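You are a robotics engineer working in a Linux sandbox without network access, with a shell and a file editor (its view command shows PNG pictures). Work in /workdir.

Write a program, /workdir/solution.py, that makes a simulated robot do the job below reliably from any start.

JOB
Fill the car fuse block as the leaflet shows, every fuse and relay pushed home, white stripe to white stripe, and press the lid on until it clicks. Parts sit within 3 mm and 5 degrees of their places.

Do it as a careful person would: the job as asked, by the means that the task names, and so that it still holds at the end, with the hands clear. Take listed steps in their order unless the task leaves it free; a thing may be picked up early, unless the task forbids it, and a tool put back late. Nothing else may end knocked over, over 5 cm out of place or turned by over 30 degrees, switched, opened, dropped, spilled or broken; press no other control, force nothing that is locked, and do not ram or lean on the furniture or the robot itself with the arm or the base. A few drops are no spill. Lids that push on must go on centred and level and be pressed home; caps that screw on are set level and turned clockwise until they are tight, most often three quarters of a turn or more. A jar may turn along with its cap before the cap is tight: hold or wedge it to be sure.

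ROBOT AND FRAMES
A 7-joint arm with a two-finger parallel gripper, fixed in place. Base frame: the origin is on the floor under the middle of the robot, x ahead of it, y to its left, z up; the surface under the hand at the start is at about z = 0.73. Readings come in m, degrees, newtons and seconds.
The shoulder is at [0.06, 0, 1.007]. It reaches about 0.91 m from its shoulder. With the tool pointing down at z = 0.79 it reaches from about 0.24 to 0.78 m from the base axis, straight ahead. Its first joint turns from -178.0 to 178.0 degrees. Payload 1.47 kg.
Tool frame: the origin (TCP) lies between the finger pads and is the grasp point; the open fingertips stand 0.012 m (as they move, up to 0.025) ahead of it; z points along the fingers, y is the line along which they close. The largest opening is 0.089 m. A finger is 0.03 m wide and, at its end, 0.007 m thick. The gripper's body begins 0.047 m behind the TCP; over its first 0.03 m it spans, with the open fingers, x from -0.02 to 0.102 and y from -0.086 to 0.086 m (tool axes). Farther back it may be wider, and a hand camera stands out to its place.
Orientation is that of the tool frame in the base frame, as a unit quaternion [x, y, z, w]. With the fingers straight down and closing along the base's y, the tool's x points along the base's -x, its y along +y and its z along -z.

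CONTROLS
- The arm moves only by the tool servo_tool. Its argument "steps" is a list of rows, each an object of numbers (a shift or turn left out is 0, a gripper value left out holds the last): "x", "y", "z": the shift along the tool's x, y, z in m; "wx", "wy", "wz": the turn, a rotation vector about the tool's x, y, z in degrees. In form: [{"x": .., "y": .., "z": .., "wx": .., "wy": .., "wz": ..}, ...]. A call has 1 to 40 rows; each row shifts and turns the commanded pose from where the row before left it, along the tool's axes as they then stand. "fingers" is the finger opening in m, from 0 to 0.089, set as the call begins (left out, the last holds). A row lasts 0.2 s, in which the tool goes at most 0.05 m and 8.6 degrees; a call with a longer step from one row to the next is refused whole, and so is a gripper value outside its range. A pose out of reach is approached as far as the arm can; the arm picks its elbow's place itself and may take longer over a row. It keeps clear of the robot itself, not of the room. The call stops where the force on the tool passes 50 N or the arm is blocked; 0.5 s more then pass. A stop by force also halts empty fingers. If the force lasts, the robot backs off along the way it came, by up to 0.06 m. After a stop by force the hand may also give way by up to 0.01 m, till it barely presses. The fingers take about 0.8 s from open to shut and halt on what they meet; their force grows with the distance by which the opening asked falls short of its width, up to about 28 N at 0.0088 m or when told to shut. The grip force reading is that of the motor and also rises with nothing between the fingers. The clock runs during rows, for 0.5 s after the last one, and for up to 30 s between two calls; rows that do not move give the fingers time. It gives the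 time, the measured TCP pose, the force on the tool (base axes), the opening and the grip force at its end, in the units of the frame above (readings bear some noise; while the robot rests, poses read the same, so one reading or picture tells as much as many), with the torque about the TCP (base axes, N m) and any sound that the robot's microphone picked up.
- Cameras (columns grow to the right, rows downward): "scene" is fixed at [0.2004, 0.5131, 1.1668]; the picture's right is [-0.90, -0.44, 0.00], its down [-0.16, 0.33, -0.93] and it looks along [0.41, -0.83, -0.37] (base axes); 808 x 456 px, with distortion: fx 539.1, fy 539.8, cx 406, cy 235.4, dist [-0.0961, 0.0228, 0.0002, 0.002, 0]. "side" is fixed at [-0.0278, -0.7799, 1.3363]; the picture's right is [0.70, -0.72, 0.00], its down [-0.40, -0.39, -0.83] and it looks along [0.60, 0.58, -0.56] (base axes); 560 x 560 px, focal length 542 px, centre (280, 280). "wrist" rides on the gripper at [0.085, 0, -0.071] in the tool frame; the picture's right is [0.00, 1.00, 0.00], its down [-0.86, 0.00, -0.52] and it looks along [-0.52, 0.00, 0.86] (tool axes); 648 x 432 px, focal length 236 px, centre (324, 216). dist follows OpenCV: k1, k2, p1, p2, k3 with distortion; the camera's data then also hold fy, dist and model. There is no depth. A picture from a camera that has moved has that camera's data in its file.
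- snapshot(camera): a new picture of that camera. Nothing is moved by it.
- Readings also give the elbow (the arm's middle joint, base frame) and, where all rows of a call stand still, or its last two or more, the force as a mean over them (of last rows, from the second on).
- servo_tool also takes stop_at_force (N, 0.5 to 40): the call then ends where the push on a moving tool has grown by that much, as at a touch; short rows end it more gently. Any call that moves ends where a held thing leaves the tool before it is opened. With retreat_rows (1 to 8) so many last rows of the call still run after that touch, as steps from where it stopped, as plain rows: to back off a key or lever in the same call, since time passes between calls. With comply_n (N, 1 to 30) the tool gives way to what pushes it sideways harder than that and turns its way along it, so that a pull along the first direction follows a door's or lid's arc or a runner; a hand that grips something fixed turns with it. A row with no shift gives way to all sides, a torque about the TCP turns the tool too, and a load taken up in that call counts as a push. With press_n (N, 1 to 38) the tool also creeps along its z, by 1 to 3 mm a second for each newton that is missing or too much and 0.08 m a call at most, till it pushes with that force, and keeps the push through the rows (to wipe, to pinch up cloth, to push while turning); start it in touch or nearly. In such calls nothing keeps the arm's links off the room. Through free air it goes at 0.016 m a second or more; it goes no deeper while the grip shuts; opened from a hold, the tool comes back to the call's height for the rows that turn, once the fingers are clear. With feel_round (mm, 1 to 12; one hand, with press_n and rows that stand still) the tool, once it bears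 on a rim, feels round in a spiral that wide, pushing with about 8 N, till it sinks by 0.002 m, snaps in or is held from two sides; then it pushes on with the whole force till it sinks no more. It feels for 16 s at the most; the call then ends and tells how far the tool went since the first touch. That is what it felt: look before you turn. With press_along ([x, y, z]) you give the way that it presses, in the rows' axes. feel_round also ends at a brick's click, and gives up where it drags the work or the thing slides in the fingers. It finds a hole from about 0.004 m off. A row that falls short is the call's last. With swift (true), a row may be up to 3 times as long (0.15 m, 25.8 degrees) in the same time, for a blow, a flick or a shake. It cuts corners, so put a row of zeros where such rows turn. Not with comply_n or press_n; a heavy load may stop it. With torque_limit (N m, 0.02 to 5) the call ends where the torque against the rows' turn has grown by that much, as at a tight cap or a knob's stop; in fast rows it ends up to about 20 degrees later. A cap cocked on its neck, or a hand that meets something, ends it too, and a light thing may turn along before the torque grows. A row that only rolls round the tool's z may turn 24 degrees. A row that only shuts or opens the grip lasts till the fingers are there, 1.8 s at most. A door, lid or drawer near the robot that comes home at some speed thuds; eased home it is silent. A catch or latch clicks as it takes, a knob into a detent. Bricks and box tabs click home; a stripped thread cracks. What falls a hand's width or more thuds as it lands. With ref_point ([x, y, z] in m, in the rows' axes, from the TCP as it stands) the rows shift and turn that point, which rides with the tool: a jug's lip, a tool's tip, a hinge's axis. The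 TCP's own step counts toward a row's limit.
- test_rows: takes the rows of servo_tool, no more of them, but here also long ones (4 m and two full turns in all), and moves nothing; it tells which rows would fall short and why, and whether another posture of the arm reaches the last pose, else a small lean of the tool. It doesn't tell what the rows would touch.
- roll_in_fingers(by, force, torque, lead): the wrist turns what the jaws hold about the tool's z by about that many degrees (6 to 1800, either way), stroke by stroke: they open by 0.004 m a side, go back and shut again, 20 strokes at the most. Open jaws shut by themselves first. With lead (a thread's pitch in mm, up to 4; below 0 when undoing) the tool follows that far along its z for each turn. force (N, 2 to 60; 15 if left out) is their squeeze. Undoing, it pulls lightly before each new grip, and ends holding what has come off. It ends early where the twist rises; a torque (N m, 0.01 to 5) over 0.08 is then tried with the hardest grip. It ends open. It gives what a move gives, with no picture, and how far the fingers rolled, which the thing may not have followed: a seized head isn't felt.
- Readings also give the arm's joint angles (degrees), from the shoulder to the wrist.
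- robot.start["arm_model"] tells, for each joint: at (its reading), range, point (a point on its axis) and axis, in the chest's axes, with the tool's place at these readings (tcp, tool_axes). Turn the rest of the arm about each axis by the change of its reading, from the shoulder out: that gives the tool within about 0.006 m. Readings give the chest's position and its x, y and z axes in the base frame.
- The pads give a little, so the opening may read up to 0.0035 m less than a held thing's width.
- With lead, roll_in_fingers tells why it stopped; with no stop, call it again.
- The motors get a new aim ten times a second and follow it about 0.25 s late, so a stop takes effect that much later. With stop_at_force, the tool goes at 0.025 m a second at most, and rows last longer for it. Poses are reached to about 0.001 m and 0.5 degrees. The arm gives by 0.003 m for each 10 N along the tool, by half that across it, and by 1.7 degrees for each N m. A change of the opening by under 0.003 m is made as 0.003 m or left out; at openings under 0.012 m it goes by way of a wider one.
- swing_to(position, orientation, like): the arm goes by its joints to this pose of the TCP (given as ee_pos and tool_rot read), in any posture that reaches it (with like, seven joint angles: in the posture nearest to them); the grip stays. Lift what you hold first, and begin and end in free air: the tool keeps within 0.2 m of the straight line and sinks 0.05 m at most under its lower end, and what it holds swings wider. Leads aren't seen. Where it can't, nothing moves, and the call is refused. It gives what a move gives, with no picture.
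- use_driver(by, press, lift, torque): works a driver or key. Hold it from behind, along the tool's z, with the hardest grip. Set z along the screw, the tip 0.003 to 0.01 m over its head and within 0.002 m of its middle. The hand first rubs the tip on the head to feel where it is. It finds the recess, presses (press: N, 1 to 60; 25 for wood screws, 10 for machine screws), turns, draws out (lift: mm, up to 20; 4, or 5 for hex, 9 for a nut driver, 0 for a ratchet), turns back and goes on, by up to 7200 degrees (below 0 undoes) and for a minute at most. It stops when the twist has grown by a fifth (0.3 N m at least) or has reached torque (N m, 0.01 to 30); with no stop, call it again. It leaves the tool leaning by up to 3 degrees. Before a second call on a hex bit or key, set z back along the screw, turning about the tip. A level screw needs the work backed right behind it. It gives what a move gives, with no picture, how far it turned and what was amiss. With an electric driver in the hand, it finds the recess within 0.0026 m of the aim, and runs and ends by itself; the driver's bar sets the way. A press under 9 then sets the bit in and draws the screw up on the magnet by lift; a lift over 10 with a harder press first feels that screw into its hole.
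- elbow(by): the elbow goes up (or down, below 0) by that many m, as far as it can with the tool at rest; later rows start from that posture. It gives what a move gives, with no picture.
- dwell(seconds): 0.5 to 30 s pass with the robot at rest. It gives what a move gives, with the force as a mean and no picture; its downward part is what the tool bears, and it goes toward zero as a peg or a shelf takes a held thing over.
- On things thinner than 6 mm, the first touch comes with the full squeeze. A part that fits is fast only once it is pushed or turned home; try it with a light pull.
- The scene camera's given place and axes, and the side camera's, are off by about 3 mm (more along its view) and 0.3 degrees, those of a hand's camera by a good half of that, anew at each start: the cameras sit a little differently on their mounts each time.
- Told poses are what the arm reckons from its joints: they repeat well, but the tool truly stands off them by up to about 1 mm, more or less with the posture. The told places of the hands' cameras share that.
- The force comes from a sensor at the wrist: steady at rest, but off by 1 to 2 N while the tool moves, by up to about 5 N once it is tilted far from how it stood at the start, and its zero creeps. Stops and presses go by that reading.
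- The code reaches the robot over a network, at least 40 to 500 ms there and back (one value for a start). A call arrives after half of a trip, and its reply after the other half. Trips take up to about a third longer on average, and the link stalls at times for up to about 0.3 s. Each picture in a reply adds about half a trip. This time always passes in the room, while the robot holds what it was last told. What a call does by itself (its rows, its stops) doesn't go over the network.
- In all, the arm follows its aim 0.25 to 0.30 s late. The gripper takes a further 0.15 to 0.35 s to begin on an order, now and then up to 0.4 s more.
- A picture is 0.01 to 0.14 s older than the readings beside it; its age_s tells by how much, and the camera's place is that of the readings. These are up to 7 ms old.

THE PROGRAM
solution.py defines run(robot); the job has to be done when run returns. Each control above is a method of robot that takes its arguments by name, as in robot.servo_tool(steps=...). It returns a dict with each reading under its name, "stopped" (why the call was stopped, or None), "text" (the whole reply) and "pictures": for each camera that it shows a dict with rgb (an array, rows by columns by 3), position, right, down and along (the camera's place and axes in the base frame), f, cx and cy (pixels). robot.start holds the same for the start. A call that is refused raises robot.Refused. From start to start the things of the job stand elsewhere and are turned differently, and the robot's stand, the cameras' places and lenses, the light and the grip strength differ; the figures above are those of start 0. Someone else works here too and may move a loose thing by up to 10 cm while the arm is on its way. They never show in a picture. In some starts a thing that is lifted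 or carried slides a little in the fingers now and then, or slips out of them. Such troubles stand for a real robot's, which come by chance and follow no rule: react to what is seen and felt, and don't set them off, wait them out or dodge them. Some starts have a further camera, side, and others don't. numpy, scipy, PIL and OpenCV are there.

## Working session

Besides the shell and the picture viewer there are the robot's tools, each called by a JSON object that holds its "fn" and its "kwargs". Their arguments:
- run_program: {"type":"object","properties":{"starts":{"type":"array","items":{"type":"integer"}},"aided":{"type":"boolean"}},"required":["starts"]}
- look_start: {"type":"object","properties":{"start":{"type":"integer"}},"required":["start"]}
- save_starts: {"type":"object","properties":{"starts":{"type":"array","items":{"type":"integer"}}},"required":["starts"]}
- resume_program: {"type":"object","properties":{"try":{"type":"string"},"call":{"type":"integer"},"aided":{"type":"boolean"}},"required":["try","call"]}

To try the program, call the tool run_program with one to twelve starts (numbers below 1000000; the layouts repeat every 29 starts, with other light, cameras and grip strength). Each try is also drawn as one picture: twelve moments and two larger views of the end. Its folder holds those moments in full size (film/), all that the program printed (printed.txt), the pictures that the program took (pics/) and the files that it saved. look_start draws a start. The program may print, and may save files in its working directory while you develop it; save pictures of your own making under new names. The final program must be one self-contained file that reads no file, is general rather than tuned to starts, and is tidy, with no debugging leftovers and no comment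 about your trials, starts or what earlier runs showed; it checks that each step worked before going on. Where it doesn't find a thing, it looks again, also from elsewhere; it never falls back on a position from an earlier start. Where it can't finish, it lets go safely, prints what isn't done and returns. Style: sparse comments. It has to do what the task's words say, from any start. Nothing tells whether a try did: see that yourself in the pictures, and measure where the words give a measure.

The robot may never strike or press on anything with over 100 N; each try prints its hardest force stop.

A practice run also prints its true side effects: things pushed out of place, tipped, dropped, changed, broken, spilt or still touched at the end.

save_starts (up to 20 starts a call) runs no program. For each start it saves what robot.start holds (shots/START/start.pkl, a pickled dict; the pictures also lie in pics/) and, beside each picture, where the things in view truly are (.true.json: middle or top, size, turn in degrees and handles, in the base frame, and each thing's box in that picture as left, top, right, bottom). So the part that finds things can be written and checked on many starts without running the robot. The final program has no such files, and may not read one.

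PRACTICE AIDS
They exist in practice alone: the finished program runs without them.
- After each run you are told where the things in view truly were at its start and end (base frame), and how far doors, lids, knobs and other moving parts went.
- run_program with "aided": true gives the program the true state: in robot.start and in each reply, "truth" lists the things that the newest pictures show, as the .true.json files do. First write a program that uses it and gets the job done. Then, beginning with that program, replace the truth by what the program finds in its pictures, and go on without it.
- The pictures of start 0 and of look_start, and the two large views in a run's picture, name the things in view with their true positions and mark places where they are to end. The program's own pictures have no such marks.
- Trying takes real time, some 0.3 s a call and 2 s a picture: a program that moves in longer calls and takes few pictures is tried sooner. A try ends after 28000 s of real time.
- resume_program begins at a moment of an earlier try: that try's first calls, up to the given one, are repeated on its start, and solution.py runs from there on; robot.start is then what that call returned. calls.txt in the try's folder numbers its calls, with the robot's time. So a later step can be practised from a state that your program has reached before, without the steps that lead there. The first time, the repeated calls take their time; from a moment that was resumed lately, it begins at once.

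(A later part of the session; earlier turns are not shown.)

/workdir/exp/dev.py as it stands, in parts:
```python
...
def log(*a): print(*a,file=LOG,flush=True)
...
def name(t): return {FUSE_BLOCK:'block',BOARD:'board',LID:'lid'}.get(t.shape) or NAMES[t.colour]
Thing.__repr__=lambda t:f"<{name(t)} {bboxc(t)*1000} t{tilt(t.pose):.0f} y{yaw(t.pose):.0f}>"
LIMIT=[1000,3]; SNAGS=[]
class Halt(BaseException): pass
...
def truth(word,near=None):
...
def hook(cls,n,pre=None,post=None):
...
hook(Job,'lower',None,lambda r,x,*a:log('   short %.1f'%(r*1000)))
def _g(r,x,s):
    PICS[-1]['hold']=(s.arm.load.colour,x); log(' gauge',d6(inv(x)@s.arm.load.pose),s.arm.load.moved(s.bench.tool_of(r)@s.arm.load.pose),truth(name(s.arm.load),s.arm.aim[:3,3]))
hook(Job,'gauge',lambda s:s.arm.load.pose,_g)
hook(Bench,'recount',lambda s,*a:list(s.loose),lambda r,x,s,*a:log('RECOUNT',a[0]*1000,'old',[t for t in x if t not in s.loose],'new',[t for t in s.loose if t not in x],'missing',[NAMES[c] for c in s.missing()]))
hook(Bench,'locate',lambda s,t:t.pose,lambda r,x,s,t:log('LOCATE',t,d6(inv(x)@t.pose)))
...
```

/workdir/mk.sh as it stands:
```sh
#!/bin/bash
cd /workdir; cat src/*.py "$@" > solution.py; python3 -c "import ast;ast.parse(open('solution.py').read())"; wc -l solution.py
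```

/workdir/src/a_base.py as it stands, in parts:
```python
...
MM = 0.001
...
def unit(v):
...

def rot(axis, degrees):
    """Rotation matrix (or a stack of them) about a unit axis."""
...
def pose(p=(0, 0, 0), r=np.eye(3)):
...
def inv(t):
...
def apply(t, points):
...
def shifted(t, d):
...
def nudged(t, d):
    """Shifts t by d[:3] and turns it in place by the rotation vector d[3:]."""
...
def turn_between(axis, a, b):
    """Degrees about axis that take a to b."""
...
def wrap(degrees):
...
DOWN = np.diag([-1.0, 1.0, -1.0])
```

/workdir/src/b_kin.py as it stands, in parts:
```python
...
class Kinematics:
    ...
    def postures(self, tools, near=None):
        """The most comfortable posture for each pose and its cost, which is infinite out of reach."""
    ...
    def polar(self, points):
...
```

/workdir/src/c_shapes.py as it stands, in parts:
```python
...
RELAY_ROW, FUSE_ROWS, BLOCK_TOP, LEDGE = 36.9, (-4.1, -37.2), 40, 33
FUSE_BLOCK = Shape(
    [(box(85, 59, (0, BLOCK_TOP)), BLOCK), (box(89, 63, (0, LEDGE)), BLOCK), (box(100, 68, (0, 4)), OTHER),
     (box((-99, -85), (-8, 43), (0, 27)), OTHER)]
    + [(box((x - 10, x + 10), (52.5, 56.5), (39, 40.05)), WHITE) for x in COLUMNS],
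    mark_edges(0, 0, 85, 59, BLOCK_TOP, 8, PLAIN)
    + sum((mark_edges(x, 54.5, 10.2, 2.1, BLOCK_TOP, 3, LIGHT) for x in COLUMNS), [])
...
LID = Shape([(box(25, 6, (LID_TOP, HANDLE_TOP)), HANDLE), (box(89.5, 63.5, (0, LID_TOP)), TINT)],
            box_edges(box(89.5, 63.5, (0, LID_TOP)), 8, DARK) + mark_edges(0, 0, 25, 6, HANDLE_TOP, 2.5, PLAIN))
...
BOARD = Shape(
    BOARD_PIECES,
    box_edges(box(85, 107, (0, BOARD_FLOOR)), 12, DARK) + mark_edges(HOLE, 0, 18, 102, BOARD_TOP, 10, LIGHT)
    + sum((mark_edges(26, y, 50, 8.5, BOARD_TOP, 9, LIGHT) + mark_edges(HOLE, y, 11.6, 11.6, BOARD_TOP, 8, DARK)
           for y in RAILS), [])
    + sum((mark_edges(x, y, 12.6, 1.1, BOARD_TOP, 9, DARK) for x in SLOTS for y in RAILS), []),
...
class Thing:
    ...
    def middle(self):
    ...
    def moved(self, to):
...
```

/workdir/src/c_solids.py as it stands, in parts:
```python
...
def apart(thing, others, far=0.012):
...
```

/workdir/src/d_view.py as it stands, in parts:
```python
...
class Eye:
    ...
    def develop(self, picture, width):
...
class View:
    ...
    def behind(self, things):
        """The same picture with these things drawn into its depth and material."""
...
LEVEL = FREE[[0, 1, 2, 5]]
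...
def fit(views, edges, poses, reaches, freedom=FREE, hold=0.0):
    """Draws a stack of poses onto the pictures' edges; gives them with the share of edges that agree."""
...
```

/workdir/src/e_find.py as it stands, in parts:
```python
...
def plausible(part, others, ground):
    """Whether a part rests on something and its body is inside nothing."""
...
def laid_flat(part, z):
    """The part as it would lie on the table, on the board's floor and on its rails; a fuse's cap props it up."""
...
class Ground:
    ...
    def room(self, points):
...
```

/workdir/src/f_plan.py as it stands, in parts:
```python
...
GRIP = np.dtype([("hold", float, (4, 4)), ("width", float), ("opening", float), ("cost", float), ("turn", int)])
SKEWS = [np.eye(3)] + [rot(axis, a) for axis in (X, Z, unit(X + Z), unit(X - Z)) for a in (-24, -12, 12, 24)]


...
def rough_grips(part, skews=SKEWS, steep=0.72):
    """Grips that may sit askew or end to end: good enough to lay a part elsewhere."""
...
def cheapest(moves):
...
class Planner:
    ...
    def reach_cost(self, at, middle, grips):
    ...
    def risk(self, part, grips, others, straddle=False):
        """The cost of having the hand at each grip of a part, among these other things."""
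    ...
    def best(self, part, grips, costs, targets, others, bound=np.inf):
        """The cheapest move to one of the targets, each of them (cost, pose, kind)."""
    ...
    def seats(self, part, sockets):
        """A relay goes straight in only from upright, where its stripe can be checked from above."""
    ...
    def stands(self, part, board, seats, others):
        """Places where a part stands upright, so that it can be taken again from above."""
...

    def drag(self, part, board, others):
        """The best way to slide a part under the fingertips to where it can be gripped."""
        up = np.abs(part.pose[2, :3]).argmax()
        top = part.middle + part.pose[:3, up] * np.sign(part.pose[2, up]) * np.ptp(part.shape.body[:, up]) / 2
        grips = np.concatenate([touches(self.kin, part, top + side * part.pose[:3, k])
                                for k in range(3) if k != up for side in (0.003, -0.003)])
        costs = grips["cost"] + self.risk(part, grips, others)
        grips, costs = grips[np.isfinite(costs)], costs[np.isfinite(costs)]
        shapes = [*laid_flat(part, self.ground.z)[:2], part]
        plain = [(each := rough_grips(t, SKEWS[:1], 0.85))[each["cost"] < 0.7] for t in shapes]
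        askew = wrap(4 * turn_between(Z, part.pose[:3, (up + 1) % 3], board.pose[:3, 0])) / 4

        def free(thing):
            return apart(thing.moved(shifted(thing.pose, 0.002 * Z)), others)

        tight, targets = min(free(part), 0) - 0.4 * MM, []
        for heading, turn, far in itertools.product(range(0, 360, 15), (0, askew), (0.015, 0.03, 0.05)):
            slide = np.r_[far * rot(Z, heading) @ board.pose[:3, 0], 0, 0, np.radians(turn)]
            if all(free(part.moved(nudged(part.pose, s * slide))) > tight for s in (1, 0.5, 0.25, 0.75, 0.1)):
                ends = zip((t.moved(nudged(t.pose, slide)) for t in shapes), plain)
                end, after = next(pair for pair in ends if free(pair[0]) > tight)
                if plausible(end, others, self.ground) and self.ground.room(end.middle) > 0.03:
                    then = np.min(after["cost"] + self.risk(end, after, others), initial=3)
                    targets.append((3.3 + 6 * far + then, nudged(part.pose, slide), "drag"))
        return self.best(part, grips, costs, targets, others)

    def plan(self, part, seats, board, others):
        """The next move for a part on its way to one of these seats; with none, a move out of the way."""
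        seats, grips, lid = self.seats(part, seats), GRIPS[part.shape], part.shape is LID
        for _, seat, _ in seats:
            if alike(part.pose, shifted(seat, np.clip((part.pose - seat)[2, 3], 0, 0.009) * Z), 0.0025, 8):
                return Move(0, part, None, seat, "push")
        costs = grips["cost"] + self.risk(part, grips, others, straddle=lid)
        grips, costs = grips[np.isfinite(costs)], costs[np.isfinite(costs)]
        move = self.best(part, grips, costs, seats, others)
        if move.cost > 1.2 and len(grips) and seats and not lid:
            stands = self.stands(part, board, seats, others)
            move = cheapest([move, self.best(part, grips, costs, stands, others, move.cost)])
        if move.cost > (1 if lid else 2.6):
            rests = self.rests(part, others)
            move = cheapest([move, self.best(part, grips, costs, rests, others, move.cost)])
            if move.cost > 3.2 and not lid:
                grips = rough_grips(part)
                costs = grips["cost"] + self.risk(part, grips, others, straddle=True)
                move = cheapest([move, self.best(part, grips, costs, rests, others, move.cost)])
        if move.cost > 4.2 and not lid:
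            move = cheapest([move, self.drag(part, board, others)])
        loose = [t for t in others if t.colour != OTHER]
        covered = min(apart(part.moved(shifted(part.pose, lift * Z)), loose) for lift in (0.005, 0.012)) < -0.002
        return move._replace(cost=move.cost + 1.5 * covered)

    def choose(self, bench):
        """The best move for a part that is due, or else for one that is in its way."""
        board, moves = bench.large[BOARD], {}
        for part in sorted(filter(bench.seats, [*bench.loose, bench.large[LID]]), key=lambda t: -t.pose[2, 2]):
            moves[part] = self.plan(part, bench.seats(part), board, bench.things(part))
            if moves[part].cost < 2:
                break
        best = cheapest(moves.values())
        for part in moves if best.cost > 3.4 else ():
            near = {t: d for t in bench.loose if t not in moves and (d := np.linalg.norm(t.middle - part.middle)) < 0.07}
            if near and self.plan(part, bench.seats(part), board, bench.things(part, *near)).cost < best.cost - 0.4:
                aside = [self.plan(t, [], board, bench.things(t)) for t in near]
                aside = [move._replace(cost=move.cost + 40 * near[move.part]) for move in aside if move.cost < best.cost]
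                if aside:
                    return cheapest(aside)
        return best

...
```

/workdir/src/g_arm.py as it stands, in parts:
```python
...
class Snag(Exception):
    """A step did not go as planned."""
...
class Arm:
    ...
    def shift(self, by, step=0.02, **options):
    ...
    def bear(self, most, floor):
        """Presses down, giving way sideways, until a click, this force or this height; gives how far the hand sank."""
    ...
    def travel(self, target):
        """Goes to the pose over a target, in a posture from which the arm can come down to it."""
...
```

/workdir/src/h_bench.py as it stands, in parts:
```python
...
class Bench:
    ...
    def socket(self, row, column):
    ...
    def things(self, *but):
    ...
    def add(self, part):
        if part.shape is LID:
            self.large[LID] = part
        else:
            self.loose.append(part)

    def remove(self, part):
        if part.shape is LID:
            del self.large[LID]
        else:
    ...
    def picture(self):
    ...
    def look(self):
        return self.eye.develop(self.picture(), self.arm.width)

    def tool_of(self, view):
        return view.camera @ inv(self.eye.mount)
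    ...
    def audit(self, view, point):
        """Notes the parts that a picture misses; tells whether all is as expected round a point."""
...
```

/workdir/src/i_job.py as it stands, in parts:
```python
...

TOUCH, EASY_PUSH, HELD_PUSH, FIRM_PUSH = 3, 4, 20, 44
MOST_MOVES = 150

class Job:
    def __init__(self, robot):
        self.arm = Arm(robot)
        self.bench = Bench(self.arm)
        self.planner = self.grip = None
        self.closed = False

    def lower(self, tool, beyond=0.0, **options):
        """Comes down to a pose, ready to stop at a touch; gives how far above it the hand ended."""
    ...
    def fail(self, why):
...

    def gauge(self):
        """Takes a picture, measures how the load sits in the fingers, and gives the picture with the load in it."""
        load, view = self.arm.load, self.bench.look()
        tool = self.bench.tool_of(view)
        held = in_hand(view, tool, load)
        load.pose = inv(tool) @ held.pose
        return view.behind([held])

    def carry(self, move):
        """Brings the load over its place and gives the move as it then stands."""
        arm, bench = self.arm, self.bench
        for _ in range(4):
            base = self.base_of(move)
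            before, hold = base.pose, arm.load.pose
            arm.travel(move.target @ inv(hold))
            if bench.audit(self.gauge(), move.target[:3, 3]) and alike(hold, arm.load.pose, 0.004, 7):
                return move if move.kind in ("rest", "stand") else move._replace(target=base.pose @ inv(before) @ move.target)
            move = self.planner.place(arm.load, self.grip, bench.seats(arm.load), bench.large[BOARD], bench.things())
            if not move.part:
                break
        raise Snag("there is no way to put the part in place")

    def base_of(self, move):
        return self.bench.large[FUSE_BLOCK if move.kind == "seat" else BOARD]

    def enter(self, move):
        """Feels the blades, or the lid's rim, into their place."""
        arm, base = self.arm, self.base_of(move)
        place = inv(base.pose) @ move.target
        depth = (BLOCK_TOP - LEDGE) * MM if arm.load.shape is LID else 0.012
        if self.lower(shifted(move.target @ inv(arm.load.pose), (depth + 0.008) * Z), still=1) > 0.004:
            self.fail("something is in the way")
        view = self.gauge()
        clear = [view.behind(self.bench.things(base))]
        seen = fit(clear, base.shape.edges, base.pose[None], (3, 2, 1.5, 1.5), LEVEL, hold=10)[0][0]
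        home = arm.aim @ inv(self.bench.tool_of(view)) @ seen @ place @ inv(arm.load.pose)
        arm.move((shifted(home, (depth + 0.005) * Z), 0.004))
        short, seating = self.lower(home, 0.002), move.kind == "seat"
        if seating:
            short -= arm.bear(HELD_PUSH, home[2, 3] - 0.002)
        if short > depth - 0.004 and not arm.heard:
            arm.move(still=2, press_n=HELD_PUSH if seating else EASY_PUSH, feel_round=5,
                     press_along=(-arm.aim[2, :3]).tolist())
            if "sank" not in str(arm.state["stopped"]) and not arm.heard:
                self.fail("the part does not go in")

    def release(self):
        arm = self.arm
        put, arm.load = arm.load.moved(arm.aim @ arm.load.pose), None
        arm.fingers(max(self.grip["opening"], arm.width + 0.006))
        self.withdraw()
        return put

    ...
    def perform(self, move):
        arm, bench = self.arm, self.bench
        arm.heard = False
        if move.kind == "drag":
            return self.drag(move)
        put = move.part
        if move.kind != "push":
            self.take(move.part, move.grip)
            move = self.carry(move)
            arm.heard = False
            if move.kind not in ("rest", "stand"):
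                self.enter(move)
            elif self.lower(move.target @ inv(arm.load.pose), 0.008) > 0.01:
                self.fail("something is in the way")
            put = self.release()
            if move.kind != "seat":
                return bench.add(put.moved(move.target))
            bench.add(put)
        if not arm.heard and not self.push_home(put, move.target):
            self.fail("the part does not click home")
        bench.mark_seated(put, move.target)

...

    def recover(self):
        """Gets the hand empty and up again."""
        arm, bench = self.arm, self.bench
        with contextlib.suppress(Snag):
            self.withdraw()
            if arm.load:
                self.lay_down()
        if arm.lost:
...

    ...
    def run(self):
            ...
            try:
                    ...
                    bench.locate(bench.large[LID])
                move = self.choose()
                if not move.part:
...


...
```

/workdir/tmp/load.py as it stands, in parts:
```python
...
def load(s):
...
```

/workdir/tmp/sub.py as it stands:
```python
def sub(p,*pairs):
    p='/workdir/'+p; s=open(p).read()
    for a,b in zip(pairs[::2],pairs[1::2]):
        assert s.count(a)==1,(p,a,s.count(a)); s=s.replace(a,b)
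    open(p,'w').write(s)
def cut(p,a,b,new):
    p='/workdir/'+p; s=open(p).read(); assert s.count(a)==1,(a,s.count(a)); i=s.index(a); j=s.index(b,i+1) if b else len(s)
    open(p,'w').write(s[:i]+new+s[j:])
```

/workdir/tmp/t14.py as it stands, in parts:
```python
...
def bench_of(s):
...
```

```bash
cd /workdir && python3 - <<'E'
exec(open('tmp/sub.py').read())
sub('src/f_plan.py','''        tight, targets = min(free(part), 0) - 0.4 * MM, []
''','''        def ease(thing, choice):
            return np.min(choice["cost"] + self.risk(thing, choice, others), initial=3)

        tight, now, targets = min(free(part), 0) - 0.4 * MM, ease(part, plain[-1]), []
''','''                    then = np.min(after["cost"] + self.risk(end, after, others), initial=3)
                    targets.append((3.3 + 6 * far + then, nudged''','''                    then = ease(end, after)
                    targets.append((3.3 + 6 * far + then + 2 * (then > now - 0.2), nudged''')

sub('src/h_bench.py','''        return self.eye.develop(self.picture(), self.arm.width)

''','''        view, load = self.eye.develop(self.picture(), self.arm.width), self.arm.load
        return view.behind([load.moved(self.tool_of(view) @ load.pose)] if load else [])

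''',
'''                self.loose.append(part)

    def search''','''                self.loose.append(part)
                if np.linalg.norm((part.middle - point)[:2]) > radius:
                    self.doubts.append(part.middle)

    def search''')

cut('src/i_job.py','    def gauge(','    def release(','''    def carry(self, move):
        """Brings the load over its place and gives the move as it then stands."""
        arm, bench = self.arm, self.bench
        for _ in range(4):
            base = self.base_of(move)
            before = base.pose
            arm.travel(move.target @ inv(arm.load.pose))
            if bench.audit(bench.look(), move.target[:3, 3]):
                return move if move.kind in ON_TABLE else move._replace(target=base.pose @ inv(before) @ move.target)
            move = self.planner.place(move.part, self.grip, bench.seats(arm.load), bench.large[BOARD], bench.things())
            if not move.part:
                break
        raise Snag("there is no way to put the part in place")

    def base_of(self, move):
        return self.bench.large[FUSE_BLOCK if move.kind == "seat" else BOARD]

    def enter(self, move):
        """Feels the blades, or the lid's rim, into their place."""
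        arm, base = self.arm, self.base_of(move)
        place = inv(base.pose) @ move.target
        depth = (BLOCK_TOP - LEDGE) * MM if arm.load.shape is LID else 0.012
        early = self.lower(shifted(move.target @ inv(arm.load.pose), (depth + 0.008) * Z), still=1)
        if early > 0.004:
            self.fail("something is in the way")
        if arm.state["stopped"]:
            arm.shift(0.004 * Z, still=1)
        view = self.bench.look()
        clear = [view.behind(self.bench.things(base))]
        seen = fit(clear, base.shape.edges, base.pose[None], (3, 2, 1.5, 1.5), LEVEL, hold=10)[0][0]
        home = arm.aim @ inv(self.bench.tool_of(view)) @ seen @ place @ inv(arm.load.pose)
        arm.move((shifted(home, (arm.aim - home)[2, 3] * Z), 0.004))
        short, seating = self.lower(home, 0.002), move.kind == "seat"
        sank = arm.bear(HELD_PUSH, home[2, 3] - 0.002) if seating else 0
        if short > depth - 0.004 and sank < 0.0025 and not arm.heard:
            arm.move(still=2, press_n=HELD_PUSH if seating else TOUCH, feel_round=5,
                     press_along=(-arm.aim[2, :3]).tolist())
            if "sank" not in str(arm.state["stopped"]) and not arm.heard:
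                arm.aim = arm.tool
                self.fail("the part does not go in")

''')
cut('src/i_job.py','    def choose(','    def recover(','')
sub('src/i_job.py','TOUCH, EASY_PUSH, HELD_PUSH, FIRM_PUSH = 3, 4, 20, 44\n','TOUCH, HELD_PUSH, FIRM_PUSH = 3, 20, 44\nON_TABLE = ("rest", "stand")\n',
'not in ("rest", "stand")','not in ON_TABLE','self.choose()','self.planner.choose(bench)','        self.closed = False\n','',
'''            if move.kind != "seat":
''','''            if move.kind == "hole":
                bench.doubts.append(put.middle)
            if move.kind != "seat":
''')
cut('exp/dev.py','def _g(r,x,s):',"hook(Bench,'recount'",'''def _g(r,x,s):
    if s.arm.load: log(' held',s.arm.load.moved(s.tool_of(r)@s.arm.load.pose),truth(name(s.arm.load),s.arm.aim[:3,3]))
hook(Bench,'look',None,_g)
''')
sub('exp/dev.py','LIMIT=[1000,3]','LIMIT=[2600,12]')
E
python3 tmp/t14.py 23; ./mk.sh exp/dev.py
```

```text
23 73s 60 red:drag3.8(0,0) red:slot2.5(-17,70) ora:drag3.7(0,0) yel:rest4.1(-3,0) blu:drag4.3(0,0) gre:drag4.5(-10,-10) gre:drag6.5(-10,-10) gre:drag6.5(-10,-10) gre:drag6.5(-10,-10) gre:drag6.5(-10,-10) gre:drag6.5(-10,-10) gre:drag6.5(-10,-10) gre:drag6.5(-10,-10) gre:drag6.5(-10,-10) gre:drag6.5(-10,-10) gre:drag6.5(-10,-10) gre:drag6.5(-10,-10) gre:drag6.5(-10,-10)
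1719 solution.py
```

```bash
cd /workdir && cat > tmp/t35.py <<'E'
exec(open('/workdir/tmp/t14.py').read())
b,pl=bench_of(23); board=b.large[BOARD]
p=[p for p in b.loose if p.colour==GREEN and p.middle[2]>.736][0]; oth=list(b.large.values()); S=[b.socket(1,0)]
for k in range(2):
    g=rough_grips(p); c=g['cost']+pl.risk(p,g,oth,straddle=True); L=inv(board.pose)@p.pose
    print(apply(L,p.shape.middle)*1000,L[:3,2],pl.kin.polar(p.middle),pl.ground.room(p.middle),len(g),np.sort(c)[:3], np.sort(pl.reach_cost(p.pose,p.shape.middle,g))[:3])
    m=pl.plan(p,S,board,oth); p.pose=laid_flat(p.moved(m.target),.73)[0].pose
for r in (.66,.68,.70,.71,.72,.73,.74,.76,.78,.8):
    print(r,[ (a,round(float(max(pl.kin.postures(pose(pl.kin.place(0,r,.734+h),rot(Y,-a)@rot(Z,90)@DOWN)[None]@pose([0,0,-.02]))[1][0] for h in (0,.09))),2)) for a in (0,5,10,15,20,30)])
E
python3 tmp/t35.py
```

```text
[ -1.57 120.25   7.6 ] [ 0.98  0.2  -0.04] (np.float64(82.8856008908597), np.float64(0.7327710014233326)) 0.09722899857666789 18196 [inf inf inf] [0. 0. 0.]
[ 13.66 118.04   4.  ] [1.   0.01 0.04] (np.float64(81.68223307008591), np.float64(0.7325807991484886)) 0.0974192008515119 11702 [inf inf inf] [0. 0. 0.]
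0.66 [(0, 0.0), (5, 0.0), (10, 0.0), (15, 0.0), (20, 0.02), (30, 0.07)]
0.68 [(0, 0.0), (5, 0.0), (10, 0.0), (15, 0.0), (20, 0.01), (30, 0.06)]
0.7 [(0, 0.02), (5, 0.0), (10, 0.0), (15, 0.0), (20, 0.0), (30, 0.05)]
0.71 [(0, 0.08), (5, 0.01), (10, 0.0), (15, 0.0), (20, 0.0), (30, 0.04)]
0.72 [(0, inf), (5, 0.01), (10, 0.0), (15, 0.0), (20, 0.0), (30, 0.04)]
0.73 [(0, inf), (5, 0.05), (10, 0.01), (15, 0.0), (20, 0.0), (30, 0.03)]
0.74 [(0, inf), (5, 0.31), (10, 0.01), (15, 0.0), (20, 0.0), (30, 0.03)]
0.76 [(0, inf), (5, inf), (10, 0.14), (15, 0.01), (20, 0.0), (30, 0.03)]
0.78 [(0, inf), (5, inf), (10, inf), (15, 0.09), (20, 0.02), (30, 0.02)]
0.8 [(0, inf), (5, inf), (10, inf), (15, inf), (20, 0.11), (30, 0.02)]
```

```bash
cd /workdir && python3 - <<'E'
exec(open('tmp/sub.py').read())
sub('src/f_plan.py','''SKEWS = [np.eye(3)] + [rot(axis, a) for axis in (X, Z, unit(X + Z), unit(X - Z)) for a in (-24, -12, 12, 24)]
''','''SKEWS = ([np.eye(3)] + [rot(axis, a) for axis in (X, Y) for a in (-6, 6)]
         + [rot(axis, a) for axis in (X, Z, unit(X + Z), unit(X - Z)) for a in (-24, -12, 12, 24)])
''')
cut('src/f_plan.py','''        shapes = [*laid_flat''','''    def plan(''','''        askew = wrap(4 * turn_between(Z, part.pose[:3, (up + 1) % 3], board.pose[:3, 0])) / 4
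        move = self.best(part, grips, costs, self.slides(part, board, others, (0, askew), (0.015, 0.03, 0.05)), others)
        if move.cost > 5 and len(grips):
            bolder = self.slides(part, board, others, (0, -60, 60), (0.025, 0.06, 0.11))
            move = cheapest([move, self.best(part, grips, costs, bolder, others)])
        return move

''')
sub('src/f_plan.py','''    def drag(self''','''    def slides(self, part, board, others, turns, distances):
        """Places that a part can slide to, rated by how well it could be gripped there."""
        def free(thing):
            return apart(thing.moved(shifted(thing.pose, 0.002 * Z)), others)

        def effort(thing, grips):
            return np.min(grips["cost"] + self.risk(thing, grips, others), initial=3)

        lying = [*laid_flat(part, self.ground.z)[:2], part]
        plain = [(grips := rough_grips(t, SKEWS[:1], 0.85))[grips["cost"] < 0.7] for t in lying]
        tight, now = min(free(part), 0) - 0.4 * MM, effort(part, plain[-1])
        for heading, turn, far in itertools.product(range(0, 360, 15), turns, distances):
            slide = np.r_[far * rot(Z, heading) @ board.pose[:3, 0], 0, 0, np.radians(turn)]
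            if all(free(part.moved(nudged(part.pose, s * slide))) > tight for s in (1, 0.5, 0.25, 0.75, 0.1)):
                ends = zip((t.moved(nudged(t.pose, slide)) for t in lying), plain)
                end, grips = next(pair for pair in ends if free(pair[0]) > tight)
                if plausible(end, others, self.ground) and self.ground.room(end.middle) > 0.03:
                    then = effort(end, grips)
                    yield 3.3 + 6 * far + then + 2 * (then > now - 0.2), nudged(part.pose, slide), "drag"

    def drag(self''')
E
python3 tmp/t14.py 23; ./mk.sh exp/dev.py
```

```text
23 54s 36 red:drag3.8(0,0) red:slot2.5(-17,70) ora:drag3.7(0,0) yel:rest4.1(-3,0) blu:drag4.3(0,0) gre:drag4.5(-10,-10) gre:rest3.9(-6,-6) lid:rest1.8(70,70) lid:seat0.1(0,0)
1726 solution.py
```

{"fn": "run_program", "kwargs": {"starts": [0,9,1,20], "aided": true}}

```text
start 0: the program ran to its end; ended at 1310 s after 698 calls; force stops 0; side effects: none; picture: runs/018_start0/film.png
truly, at the start (base frame, m): car fuse block middle [0.628, -0.282, 0.75], turned -19.0 degrees; green maxi fuse middle [0.739, -0.111, 0.734], turned -134.0 degrees; red maxi fuse middle [0.605, -0.126, 0.743], turned -20.0 degrees; yellow maxi fuse middle [0.579, 0.013, 0.758], turned -151.0 degrees; orange maxi fuse middle [0.491, -0.042, 0.74], turned -31.0 degrees; yellow maxi fuse middle [0.72, 0.079, 0.734], turned -55.0 degrees; orange maxi fuse middle [0.571, 0.09, 0.734], turned 0.0 degrees; blue maxi fuse middle [0.732, -0.015, 0.737], turned 65.0 degrees; green maxi fuse middle [0.499, -0.141, 0.741], turned -17.0 degrees; grey cube relay middle [0.48, -0.091, 0.748], turned 168.0 degrees; black cube relay middle [0.677, -0.165, 0.744], turned -89.0 degrees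; black cube relay middle [0.508, 0.052, 0.744], turned -113.0 degrees; purple cube relay middle [0.649, 0.073, 0.744], turned 123.0 degrees; fuse block lid middle [0.484, -0.538, 0.758], turned -15.0 degrees; fuse and relay board middle [0.607, -0.052, 0.742], turned -90.0 degrees
truly, at the end (base frame, m): car fuse block middle [0.628, -0.282, 0.75], turned -19.0 degrees; green maxi fuse middle [0.675, -0.338, 0.775], turned -19.0 degrees; red maxi fuse middle [0.606, -0.279, 0.775], turned -19.0 degrees; yellow maxi fuse middle [0.646, -0.293, 0.775], turned 161.0 degrees; orange maxi fuse middle [0.595, -0.31, 0.775], turned 161.0 degrees; yellow maxi fuse middle [0.556, -0.296, 0.775], turned 161.0 degrees; orange maxi fuse middle [0.685, -0.307, 0.775], turned 161.0 degrees; blue maxi fuse middle [0.635, -0.324, 0.775], turned -19.0 degrees; green maxi fuse middle [0.567, -0.265, 0.775], turned 161.0 degrees; grey cube relay middle [0.581, -0.227, 0.777], turned 161.0 degrees; black cube relay middle [0.62, -0.241, 0.777], turned 160.0 degrees; black cube relay middle [0.66, -0.255, 0.777], turned 160.0 degrees; purple cube relay middle [0.699, -0.269, 0.777], turned 161.0 degrees; fuse block lid middle [0.628, -0.282, 0.79], turned -19.0 degrees; fuse and relay board middle [0.609, -0.052, 0.742], turned -90.0 degrees; fuse block leaflet middle [0.935, -0.311, 0.863], turned -92.0 degrees
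closed True 12

start 9: the program ran to its end; ended at 604 s after 303 calls; force stops 0; side effects: none; picture: runs/018_start9/film.png
truly, at the start (base frame, m): car fuse block middle [0.507, -0.292, 0.75], turned 1.0 degrees; green maxi fuse middle [0.662, 0.026, 0.743], turned 108.0 degrees; red maxi fuse middle [0.743, 0.035, 0.734], turned 39.0 degrees; yellow maxi fuse middle [0.495, 0.094, 0.738], turned -97.0 degrees; orange maxi fuse middle [0.605, 0.015, 0.743], turned -175.0 degrees; yellow maxi fuse middle [0.668, -0.064, 0.743], turned -13.0 degrees; orange maxi fuse middle [0.735, -0.095, 0.734], turned -45.0 degrees; blue maxi fuse middle [0.588, -0.122, 0.734], turned -144.0 degrees; green maxi fuse middle [0.549, 0.029, 0.75], turned 90.0 degrees; grey cube relay middle [0.554, 0.129, 0.744], turned 43.0 degrees; black cube relay middle [0.649, 0.119, 0.744], turned -34.0 degrees; black cube relay middle [0.713, 0.11, 0.744], turned -9.0 degrees; purple cube relay middle [0.489, -0.02, 0.746], turned 178.0 degrees; fuse block lid middle [0.609, -0.519, 0.758], turned 63.0 degrees
truly, at the end (base frame, m): car fuse block middle [0.507, -0.292, 0.75], turned 1.0 degrees; green maxi fuse middle [0.662, 0.026, 0.743], turned 108.0 degrees; red maxi fuse middle [0.743, 0.035, 0.734], turned 39.0 degrees; yellow maxi fuse middle [0.594, 0.184, 0.734], turned 115.0 degrees; orange maxi fuse middle [0.605, 0.015, 0.743], turned -175.0 degrees; yellow maxi fuse middle [0.668, -0.064, 0.743], turned -13.0 degrees; orange maxi fuse middle [0.735, -0.095, 0.734], turned -45.0 degrees; blue maxi fuse middle [0.607, -0.178, 0.734], turned -143.0 degrees; green maxi fuse middle [0.549, 0.029, 0.75], turned 90.0 degrees; grey cube relay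 middle [0.443, -0.257, 0.777], turned -179.0 degrees; black cube relay middle [0.485, -0.256, 0.777], turned -179.0 degrees; black cube relay middle [0.527, -0.256, 0.777], turned -179.0 degrees; purple cube relay middle [0.569, -0.255, 0.777], turned -179.0 degrees; fuse block lid middle [0.609, -0.519, 0.758], turned 63.0 degrees; fuse and relay board middle [0.607, -0.002, 0.742], turned -90.0 degrees
HALTED ['things have moved', 'the part slipped out', 'the arm finds no way', 'the arm finds no way', 'the arm finds no way', 'the arm finds no way', 'the arm finds no way', 'the arm finds no way', 'the arm finds no way', 'the arm finds no way', 'the arm finds no way', 'the arm finds no way', 'the arm finds no way']

start 1: the program ran to its end; ended at 112 s after 74 calls; force stops 3, the hardest at 89 N; side effects: none; picture: runs/018_start1/film.png
truly, at the start (base frame, m): car fuse block middle [0.538, -0.177, 0.75], turned 36.0 degrees; green maxi fuse middle [0.548, -0.014, 0.743], turned 167.0 degrees; red maxi fuse middle [0.614, -0.045, 0.738], turned 9.0 degrees; yellow maxi fuse middle [0.72, 0.026, 0.738], turned 91.0 degrees; orange maxi fuse middle [0.511, -0.022, 0.756], turned 99.0 degrees; yellow maxi fuse middle [0.588, 0.163, 0.734], turned 126.0 degrees; orange maxi fuse middle [0.725, -0.005, 0.74], turned -11.0 degrees; blue maxi fuse middle [0.706, 0.167, 0.734], turned -100.0 degrees; green maxi fuse middle [0.64, 0.095, 0.758], turned 75.0 degrees; grey cube relay middle [0.531, 0.161, 0.744], turned 25.0 degrees; black cube relay middle [0.469, 0.034, 0.748], turned 179.0 degrees; black cube relay middle [0.714, -0.083, 0.744], turned 132.0 degrees; purple cube relay middle [0.662, 0.003, 0.753], turned -12.0 degrees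; fuse block lid middle [0.585, -0.425, 0.758], turned -88.0 degrees; fuse and relay board middle [0.607, 0.048, 0.742], turned -90.0 degrees
truly, at the end (base frame, m): car fuse block middle [0.538, -0.177, 0.75], turned 36.0 degrees; green maxi fuse middle [0.548, -0.014, 0.743], turned 167.0 degrees; red maxi fuse middle [0.614, -0.045, 0.738], turned 9.0 degrees; yellow maxi fuse middle [0.72, 0.026, 0.738], turned 91.0 degrees; orange maxi fuse middle [0.511, -0.022, 0.756], turned 99.0 degrees; yellow maxi fuse middle [0.588, 0.163, 0.734], turned 126.0 degrees; orange maxi fuse middle [0.725, -0.005, 0.74], turned -11.0 degrees; blue maxi fuse middle [0.706, 0.167, 0.734], turned -100.0 degrees; green maxi fuse middle [0.64, 0.095, 0.758], turned 75.0 degrees; grey cube relay middle [0.531, 0.161, 0.744], turned 25.0 degrees; black cube relay middle [0.372, 0.002, 0.748], turned 143.0 degrees; black cube relay middle [0.714, -0.083, 0.744], turned 132.0 degrees; purple cube relay middle [0.662, 0.003, 0.753], turned -12.0 degrees; fuse block lid middle [0.585, -0.425, 0.758], turned -88.0 degrees; fuse and relay board middle [0.607, 0.048, 0.742], turned -90.0 degrees
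HALTED ['the arm was held up', 'the arm was held up', 'the arm was held up', 'the arm finds no way', 'the arm finds no way', 'the arm finds no way', 'the arm finds no way', 'the arm finds no way', 'the arm finds no way', 'the arm finds no way', 'the arm finds no way', 'the arm finds no way', 'the arm finds no way']

start 20: the program ran to its end; ended at 990 s after 721 calls; force stops 1, the hardest at 50 N; side effects: none; picture: runs/018_start20/film.png
truly, at the start (base frame, m): car fuse block middle [0.495, -0.222, 0.75], turned 169.0 degrees; green maxi fuse middle [0.647, 0.117, 0.734], turned -114.0 degrees; red maxi fuse middle [0.622, -0.011, 0.759], turned -180.0 degrees; yellow maxi fuse middle [0.606, 0.104, 0.734], turned -143.0 degrees; orange maxi fuse middle [0.603, -0.075, 0.743], turned 178.0 degrees; yellow maxi fuse middle [0.634, 0.03, 0.751], turned -180.0 degrees; orange maxi fuse middle [0.732, -0.013, 0.734], turned -178.0 degrees; blue maxi fuse middle [0.508, 0.119, 0.734], turned -77.0 degrees; green maxi fuse middle [0.549, -0.033, 0.743], turned 154.0 degrees; grey cube relay middle [0.698, 0.108, 0.744], turned -109.0 degrees; black cube relay middle [0.487, 0.011, 0.749], turned 160.0 degrees; black cube relay middle [0.691, 0.06, 0.761], turned 90.0 degrees; purple cube relay middle [0.564, 0.03, 0.761], turned 3.0 degrees; fuse block lid middle [0.621, -0.433, 0.758], turned 20.0 degrees; fuse and relay board middle [0.607, -0.002, 0.742], turned -90.0 degrees
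truly, at the end (base frame, m): car fuse block middle [0.494, -0.222, 0.75], turned 169.0 degrees; green maxi fuse middle [0.647, 0.117, 0.734], turned -114.0 degrees; red maxi fuse middle [0.418, -0.413, 0.789], turned 143.0 degrees; yellow maxi fuse middle [0.606, 0.104, 0.734], turned -143.0 degrees; orange maxi fuse middle [0.59, -0.324, 0.734], turned -14.0 degrees; yellow maxi fuse middle [0.471, -0.408, 0.774], turned 143.0 degrees; orange maxi fuse middle [0.732, -0.013, 0.734], turned -178.0 degrees; blue maxi fuse middle [0.508, 0.119, 0.734], turned -77.0 degrees; green maxi fuse middle [0.4, -0.354, 0.734], turned -121.0 degrees; grey cube relay middle [0.549, -0.27, 0.777], turned -11.0 degrees; black cube relay middle [0.508, -0.262, 0.777], turned -11.0 degrees; black cube relay middle [0.467, -0.254, 0.777], turned -11.0 degrees; purple cube relay middle [0.425, -0.246, 0.777], turned -11.0 degrees; fuse block lid middle [0.621, -0.433, 0.758], turned 20.0 degrees
HALTED ['the arm was held up', 'the block, board or lid is not to be seen', 'the block, board or lid is not to be seen', 'the block, board or lid is not to be seen', 'the block, board or lid is not to be seen', 'the block, board or lid is not to be seen', 'the block, board or lid is not to be seen', 'the block, board or lid is not to be seen', 'the block, board or lid is not to be seen', 'the block, board or lid is not to be seen', 'the block, board or lid is not to be seen', 'the block, board or lid is not to be seen', 'the block, board or lid is not to be seen']
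```

```bash
cd /workdir; tmp/L 018_start1 29 66 210
```

```text
SURVEY 0.7297874617325397 [<board [606.5 49.4 741.8] t0 y-90>, <block [ 538.3 -176.3 750. ] t0 y37>, <lid [ 585.2 -423.2 758. ] t0 y-88>, <blue [705.4 168.1 733.5] t87 y-100>, <orange [723.7 -4.4 739.3] t88 y-1
MOVE stand 1.44 <grey [530.8 162.1 743.8] t90 y120> lean 60,-30 w28 g0.26 -> [536.7 253.4 741.8]
 62.8 travel<approach {f: 0.0889} [516.7 155.5 844.1] F [ 0.4 -0.3 -0. ] w 88.8 [ 109 52 -82 152 155 49 -114]
 64.5 swing<travel [451.7 50.2 749.4] F [-0.5 -0.2 1.1] w 88.8 the force on the tool passed its limit at 89 N (the readings [ 96 46 -71 153 132 34 -98]
SNAG the arm was held up
 66.6 withdraw<recover [452.1 52.5 845. ] F [ 0.1 -0.1 -0.2] w 88.8 
MOVE stand 1.44 <grey [530.8 162.1 743.8] t90 y120> lean 60,-30 w28 g0.26 -> [536.7 253.4 741.8]
 68.9 travel<approach {f: 0.0889} [516.8 157.3 844.1] F [ 0.6 -0.1 -0.1] w 88.8 [ 109 48 -82 151 155 48 -117]
 70.6 swing<travel [451.2 53.8 749.7] F [ 0.8 -1.1 2. ] w 88.8 the force on the tool passed its limit at 55 N (the readings [ 96 44 -71 152 132 33 -100]
SNAG the arm was held up
 72.8 withdraw<recover [450.5 55.6 844.6] F [0.2 0.1 0.1] w 88.8 
MOVE stand 1.44 <grey [530.8 162.1 743.8] t90 y120> lean 60,-30 w28 g0.26 -> [536.7 253.4 741.8]
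 74.9 travel<approach {f: 0.0889} [516. 156.6 843.8] F [ 0.2 -0.2 -0.5] w 88.8 [ 108 46 -82 151 156 47 -119]
 76.6 swing<travel [447.3 53.3 749.5] F [ 0.1 -0.7 0.9] w 88.8 the force on the tool passed its limit at 50 N (the readings [ 95 42 -71 152 130 32 -101]
SNAG the arm was held up
 78.8 withdraw<recover [446.9 54.6 844.8] F [ 0.1 -0.9 0. ] w 88.8 
MOVE stand 1.44 <grey [530.8 162.1 743.8] t90 y120> lean 60,-30 w28 g0.26 -> [536.7 253.4 741.8]
 81.1 travel<approach {f: 0.0889} [516.8 156.3 844. ] F [ 0.7 -0.1 -0.2] w 88.8 [ 108 43 -82 151 155 45 -122]
SNAG the arm finds no way
 82.7 withdraw<recover [517.3 156.1 864. ] F [ 0.2 -0.4 -0.1] w 88.8 
MOVE stand 1.44 <grey [530.8 162.1 743.8] t90 y120> lean 60,-30 w28 g0.26 -> [536.7 253.4 741.8]
 84.4 travel<approach {f: 0.0889} [516.7 156.4 843.7] F [ 0.4 -0.4 -0.4] w 88.8 [ 108 44 -82 151 155 45 -121]
SNAG the arm finds no way
 85.9 withdraw<recover [516.8 156.4 863.5] F [ 0.4 -0.4 -0.4] w 88.8 
MOVE stand 1.44 <grey [530.8 162.1 743.8] t90 y120> lean 60,-30 w28 g0.26 -> [536.7 253.4 741.8]
 87.7 travel<approach {f: 0.0889} [516.7 156.3 843.2] F [ 0.4 -0.4 -0.3] w 88.8 [ 108 43 -82 151 155 45 -122]
SNAG the arm finds no way
 89.2 withdraw<recover [517.6 156.1 863. ] F [ 0.2 -0.5 -0.1] w 88.8 
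MOVE stand 1.44 <grey [530.8 162.1 743.8] t90 y120> lean 60,-30 w28 g0.26 -> [536.7 253.4 741.8]
 91.0 travel<approach {f: 0.0889} [517.7 156. 843.4] F [ 0.3 -0.5 -0.4] w 88.8 [ 107 43 -82 150 155 45 -122]
SNAG the arm finds no way
 92.5 withdraw<recover [517.4 156.4 863.4] F [ 0.1 -0.5 -0.2] w 88.8 
MOVE stand 1.44 <grey [530.8 162.1 743.8] t90 y120> lean 60,-30 w28 g0.26 -> [536.7 253.4 741.8]
 94.2 travel<approach {f: 0.0889} [517.4 156.6 843.8] F [ 0.4 -0.4 -0.4] w 88.8 [ 107 43 -82 150 155 45 -122]
SNAG the arm finds no way
 95.8 withdraw<recover [517.5 156.1 863.7] F [ 0.2 -0.4 -0.1] w 88.8 
MOVE stand 1.44 <grey [530.8 162.1 743.8] t90 y120> lean 60,-30 w28 g0.26 -> [536.7 253.4 741.8]
 97.5 travel<approach {f: 0.0889} [517.6 155.9 843.8] F [ 0.3 -0.4 -0.3] w 88.8 [ 107 43 -82 150 155 45 -122]
```

View /workdir/runs/018_start1/film.png

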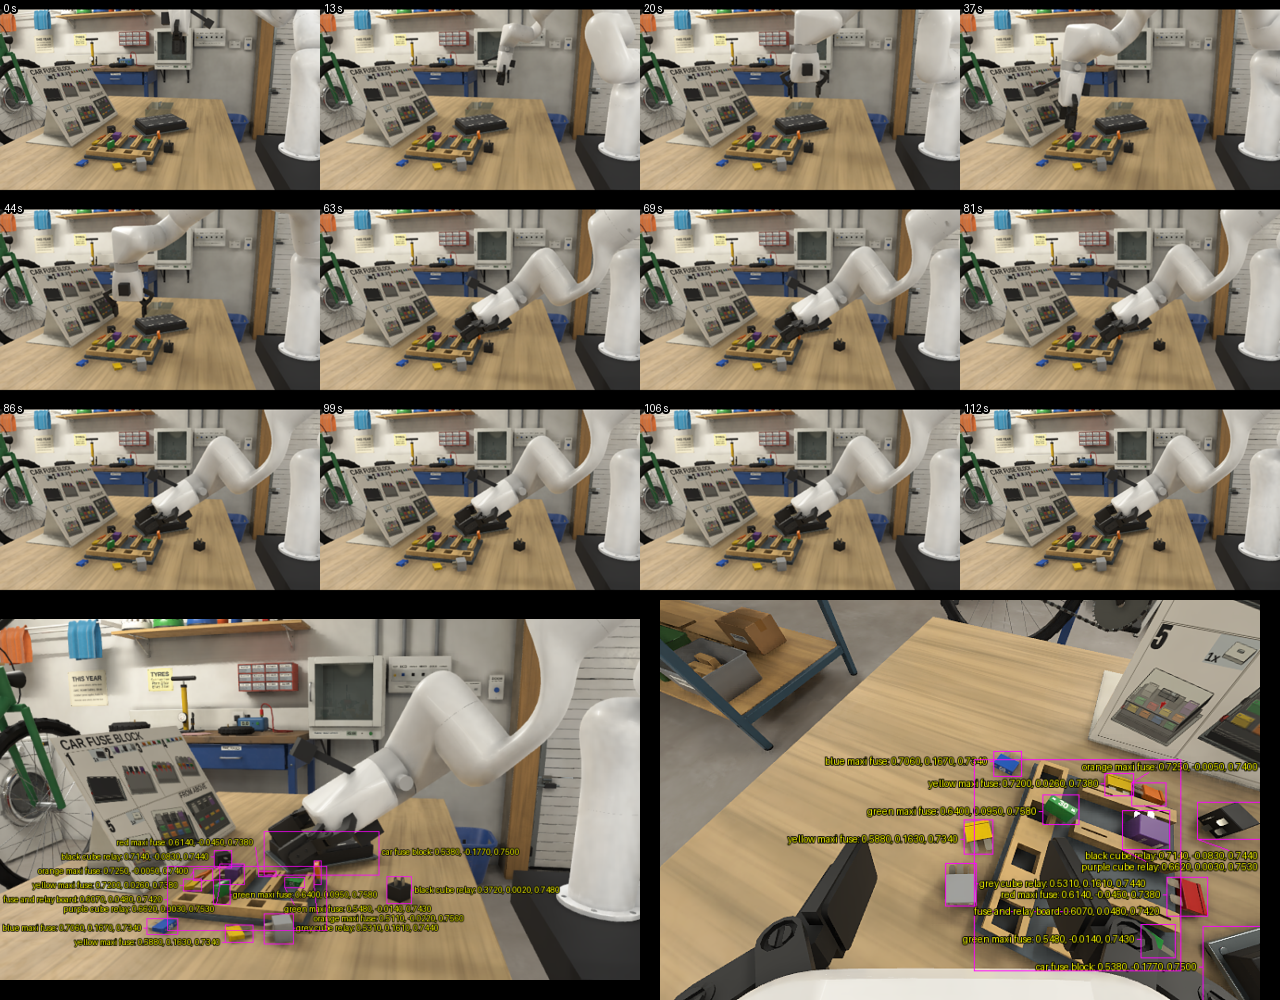

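```bash
cd /workdir && tmp/G 018_start9 | sed -n 1,22p; n=$(grep -n "slipped" runs/018_start9/log.txt | head -1 | cut -d: -f1); tmp/L 018_start9 $((n-9)) $((n+16)) 190; tmp/G 018_start20 | head -34 | tail -24
```

```text
31:MOVE stand 1.34 <black [713.8 110.4 744.1] t90 y131> lean 50,-40 w28 g0.13 -> [580.7 231.9 742.1]
45:MOVE seat 0.10 <black [580.7 231.9 748.6] t0 y-36> lean 0,0 w28 g0.06 -> [527.5 -255.6 770. ]
71:MOVE stand 1.26 <grey [554.3 130.3 744.1] t90 y68> lean -30,60 w28 g0.08 -> [582.8 200.8 742.1]
86:MOVE seat 0.10 <grey [582.8 200.8 748.6] t0 y21> lean 0,0 w28 g0.06 -> [443.5 -257.1 770. ]
118:MOVE stand 1.25 <black [648.7 119.8 744.1] t90 y142> lean -30,60 w28 g0.08 -> [605.1 166.8 742.1]
132:MOVE seat 0.11 <black [605.1 166.8 748.6] t0 y-13> lean 0,0 w28 g0.06 -> [485.5 -256.4 770. ]
167:MOVE stand 1.33 <purple [490.1 -19.8 746.6] t98 y-4> lean -38,60 w28 g0.08 -> [589.5 182.4 742.1]
185:MOVE seat 0.11 <purple [589.5 182.4 748.6] t0 y-11> lean 0,0 w28 g0.06 -> [569.5 -254.9 770. ]
189:SNAG things have moved
198:MOVE seat 0.11 <purple [597.4 180.9 745.6] t0 y-11> lean 0,0 w28 g0.06 -> [569.5 -254.9 770. ]
206:SNAG the part slipped out
223:MOVE seat 0.11 <purple [615.4 117.8 747.8] t2 y-9> lean -2,0 w28 g0.06 -> [569.5 -254.9 770. ]
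259:MOVE slot 1.71 <yellow [494.8 94.3 738.1] t101 y-97> lean 61,-40 w29 g0.37 -> [579. -57.7 754.1]
279:MOVE seat 0.11 <yellow [579. -57.7 758.6] t0 y90> lean 0,0 w9 g0.06 -> [528.2 -296.6 770. ]
288:SNAG the arm finds no way
297:SNAG the arm finds no way
303:SNAG the arm finds no way
305:MOVE rest 2.76 <red [742.6 34.8 733.9] t87 y38> lean -3,0 w29 g0.15 -> [563. 290.5 734.6]
308:SNAG the arm finds no way
310:MOVE rest 2.76 <red [742.6 34.8 733.9] t87 y38> lean -3,0 w29 g0.15 -> [563. 290.5 734.6]
313:SNAG the arm finds no way
315:MOVE rest 2.76 <red [742.6 34.8 733.9] t87 y38> lean -3,0 w29 g0.15 -> [563. 290.5 734.6]
RECOUNT [589.5 182.4 754.6] old [<purple [589.5 182.4 748.6] t0 y-11>] new [<purple [597.4 180.9 745.6] t0 y-11>] missing []
MOVE seat 0.11 <purple [597.4 180.9 745.6] t0 y-11> lean 0,0 w28 g0.06 -> [ 569.5 -254.9 770. ]
 331.8 travel<approach {f: 0.0889} [597.8 181.3 837.8] F [ 0. 0.3 -0.2] w 88.7 [-109 -50 112 99 51 66 -1]
 pic 35 look<approach
 335.9 lower<take {sf: 3, f: 0.034} [596. 181. 770.4] F [-0.1 0. -0.4] w 34.0 
 short 0.0
 337.4 fingers<take {f: 0.0} [596.1 180.8 770.7] F [-0. 0.4 -0.3] w 28.1 
 339.9 take<perform [596.3 181.3 869. ] F [ 0.3 0.2 -0.4] w 28.1 
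 341.6 travel<carry [623.5 52.9 868.9] F [ 0. -0.3 0.3] w 0.0 stopped in row 5: the held thing left the tool; the commande [-121 -47 110 98 47 69 -16] heard: thud
SNAG the part slipped out
 343.1 withdraw<recover [623.8 53. 889.2] F [-0.1 0.3 -0.2] w 0.0 
 344.6 withdraw<recover [624. 52.7 909.1] F [-0.3 0.4 -0.6] w 0.0 
 348.9 travel<face {f: 0.0889} [623.4 71.6 851.8] F [-0.1 0.3 -0.3] w 88.4 [-135 -36 130 101 42 61 -112]
 pic 36 look<look_round
 353.5 travel<face {f: 0.0889} [640.8 45. 839.7] F [ 0. 0.5 -0.5] w 88.4 [-116 -53 108 105 56 56 -3]
 pic 37 look<look_round
 358.1 travel<face {f: 0.0889} [609.4 40.5 839.8] F [ 0.2 0. -0.4] w 88.4 [-119 -68 98 93 58 84 110]
 pic 38 look<look_round
RECOUNT [623.4 53. 850.1] old [<orange [605.1 15.5 742.9] t87 y-176>, <green [662.3 25.9 742.9] t87 y-73>] new [<orange [604.9 15.7 742.9] t87 y-176>, <green [662. 26. 742.9] t87 y-73>, <pur
 361.5 travel<face {f: 0.0889} [611.3 100. 840.3] F [-0.4 0.3 -0.4] w 88.4 [-111 -65 100 95 55 76 82]
 pic 39 look<look_round
 366.1 travel<face {f: 0.0889} [634.1 121.7 840.9] F [-0.4 -0. -0.5] w 88.4 [-114 -46 115 105 54 52 -33]
 pic 40 look<look_round
 370.6 travel<face {f: 0.0889} [604.5 132.7 840.9] F [-0.5 0.1 -0.4] w 88.4 [-134 -36 136 97 36 64 -138]
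 pic 41 look<look_round
RECOUNT [615.6 117.9 753.8] old [<purple [615.6 118.1 747.8] t1 y-9>] new [<purple [615.4 117.8 747.8] t2 y-9>] missing []
30:MOVE seat 0.26 <purple [564. 30.8 760.7] t0 y-177> lean 0,0 w28 g0.06 -> [425.9 -244.4 770. ]
56:MOVE seat 0.10 <black [690. 60.8 760.7] t0 y-89> lean 0,0 w28 g0.06 -> [467. -252.8 770. ]
91:MOVE stand 1.36 <grey [697.8 107.6 744.2] t90 y-93> lean -20,70 w28 g0.13 -> [584.7 222.6 742.2]
105:MOVE seat 0.11 <grey [584.7 222.6 748.7] t0 y-7> lean 0,0 w28 g0.06 -> [549.3 -269.6 770. ]
143:MOVE stand 1.40 <black [487.2 11.4 749. ] t91 y-18> lean 57,-40 w28 g0.21 -> [562.5 223.6 742.2]
157:MOVE seat 0.11 <black [562.5 223.6 748.7] t0 y-36> lean 0,0 w28 g0.06 -> [508.2 -261.2 770. ]
192:MOVE seat 0.11 <red [621.5 -10.3 758.7] t0 y0> lean 0,0 w9 g0.06 -> [516.4 -221. 770. ]
201:SNAG the arm was held up
246:SNAG the block, board or lid is not to be seen
277:SNAG the block, board or lid is not to be seen
308:SNAG the block, board or lid is not to be seen
341:SNAG the block, board or lid is not to be seen
372:SNAG the block, board or lid is not to be seen
403:SNAG the block, board or lid is not to be seen
437:SNAG the block, board or lid is not to be seen
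468:SNAG the block, board or lid is not to be seen
499:SNAG the block, board or lid is not to be seen
533:SNAG the block, board or lid is not to be seen
565:SNAG the block, board or lid is not to be seen
596:SNAG the block, board or lid is not to be seen
```

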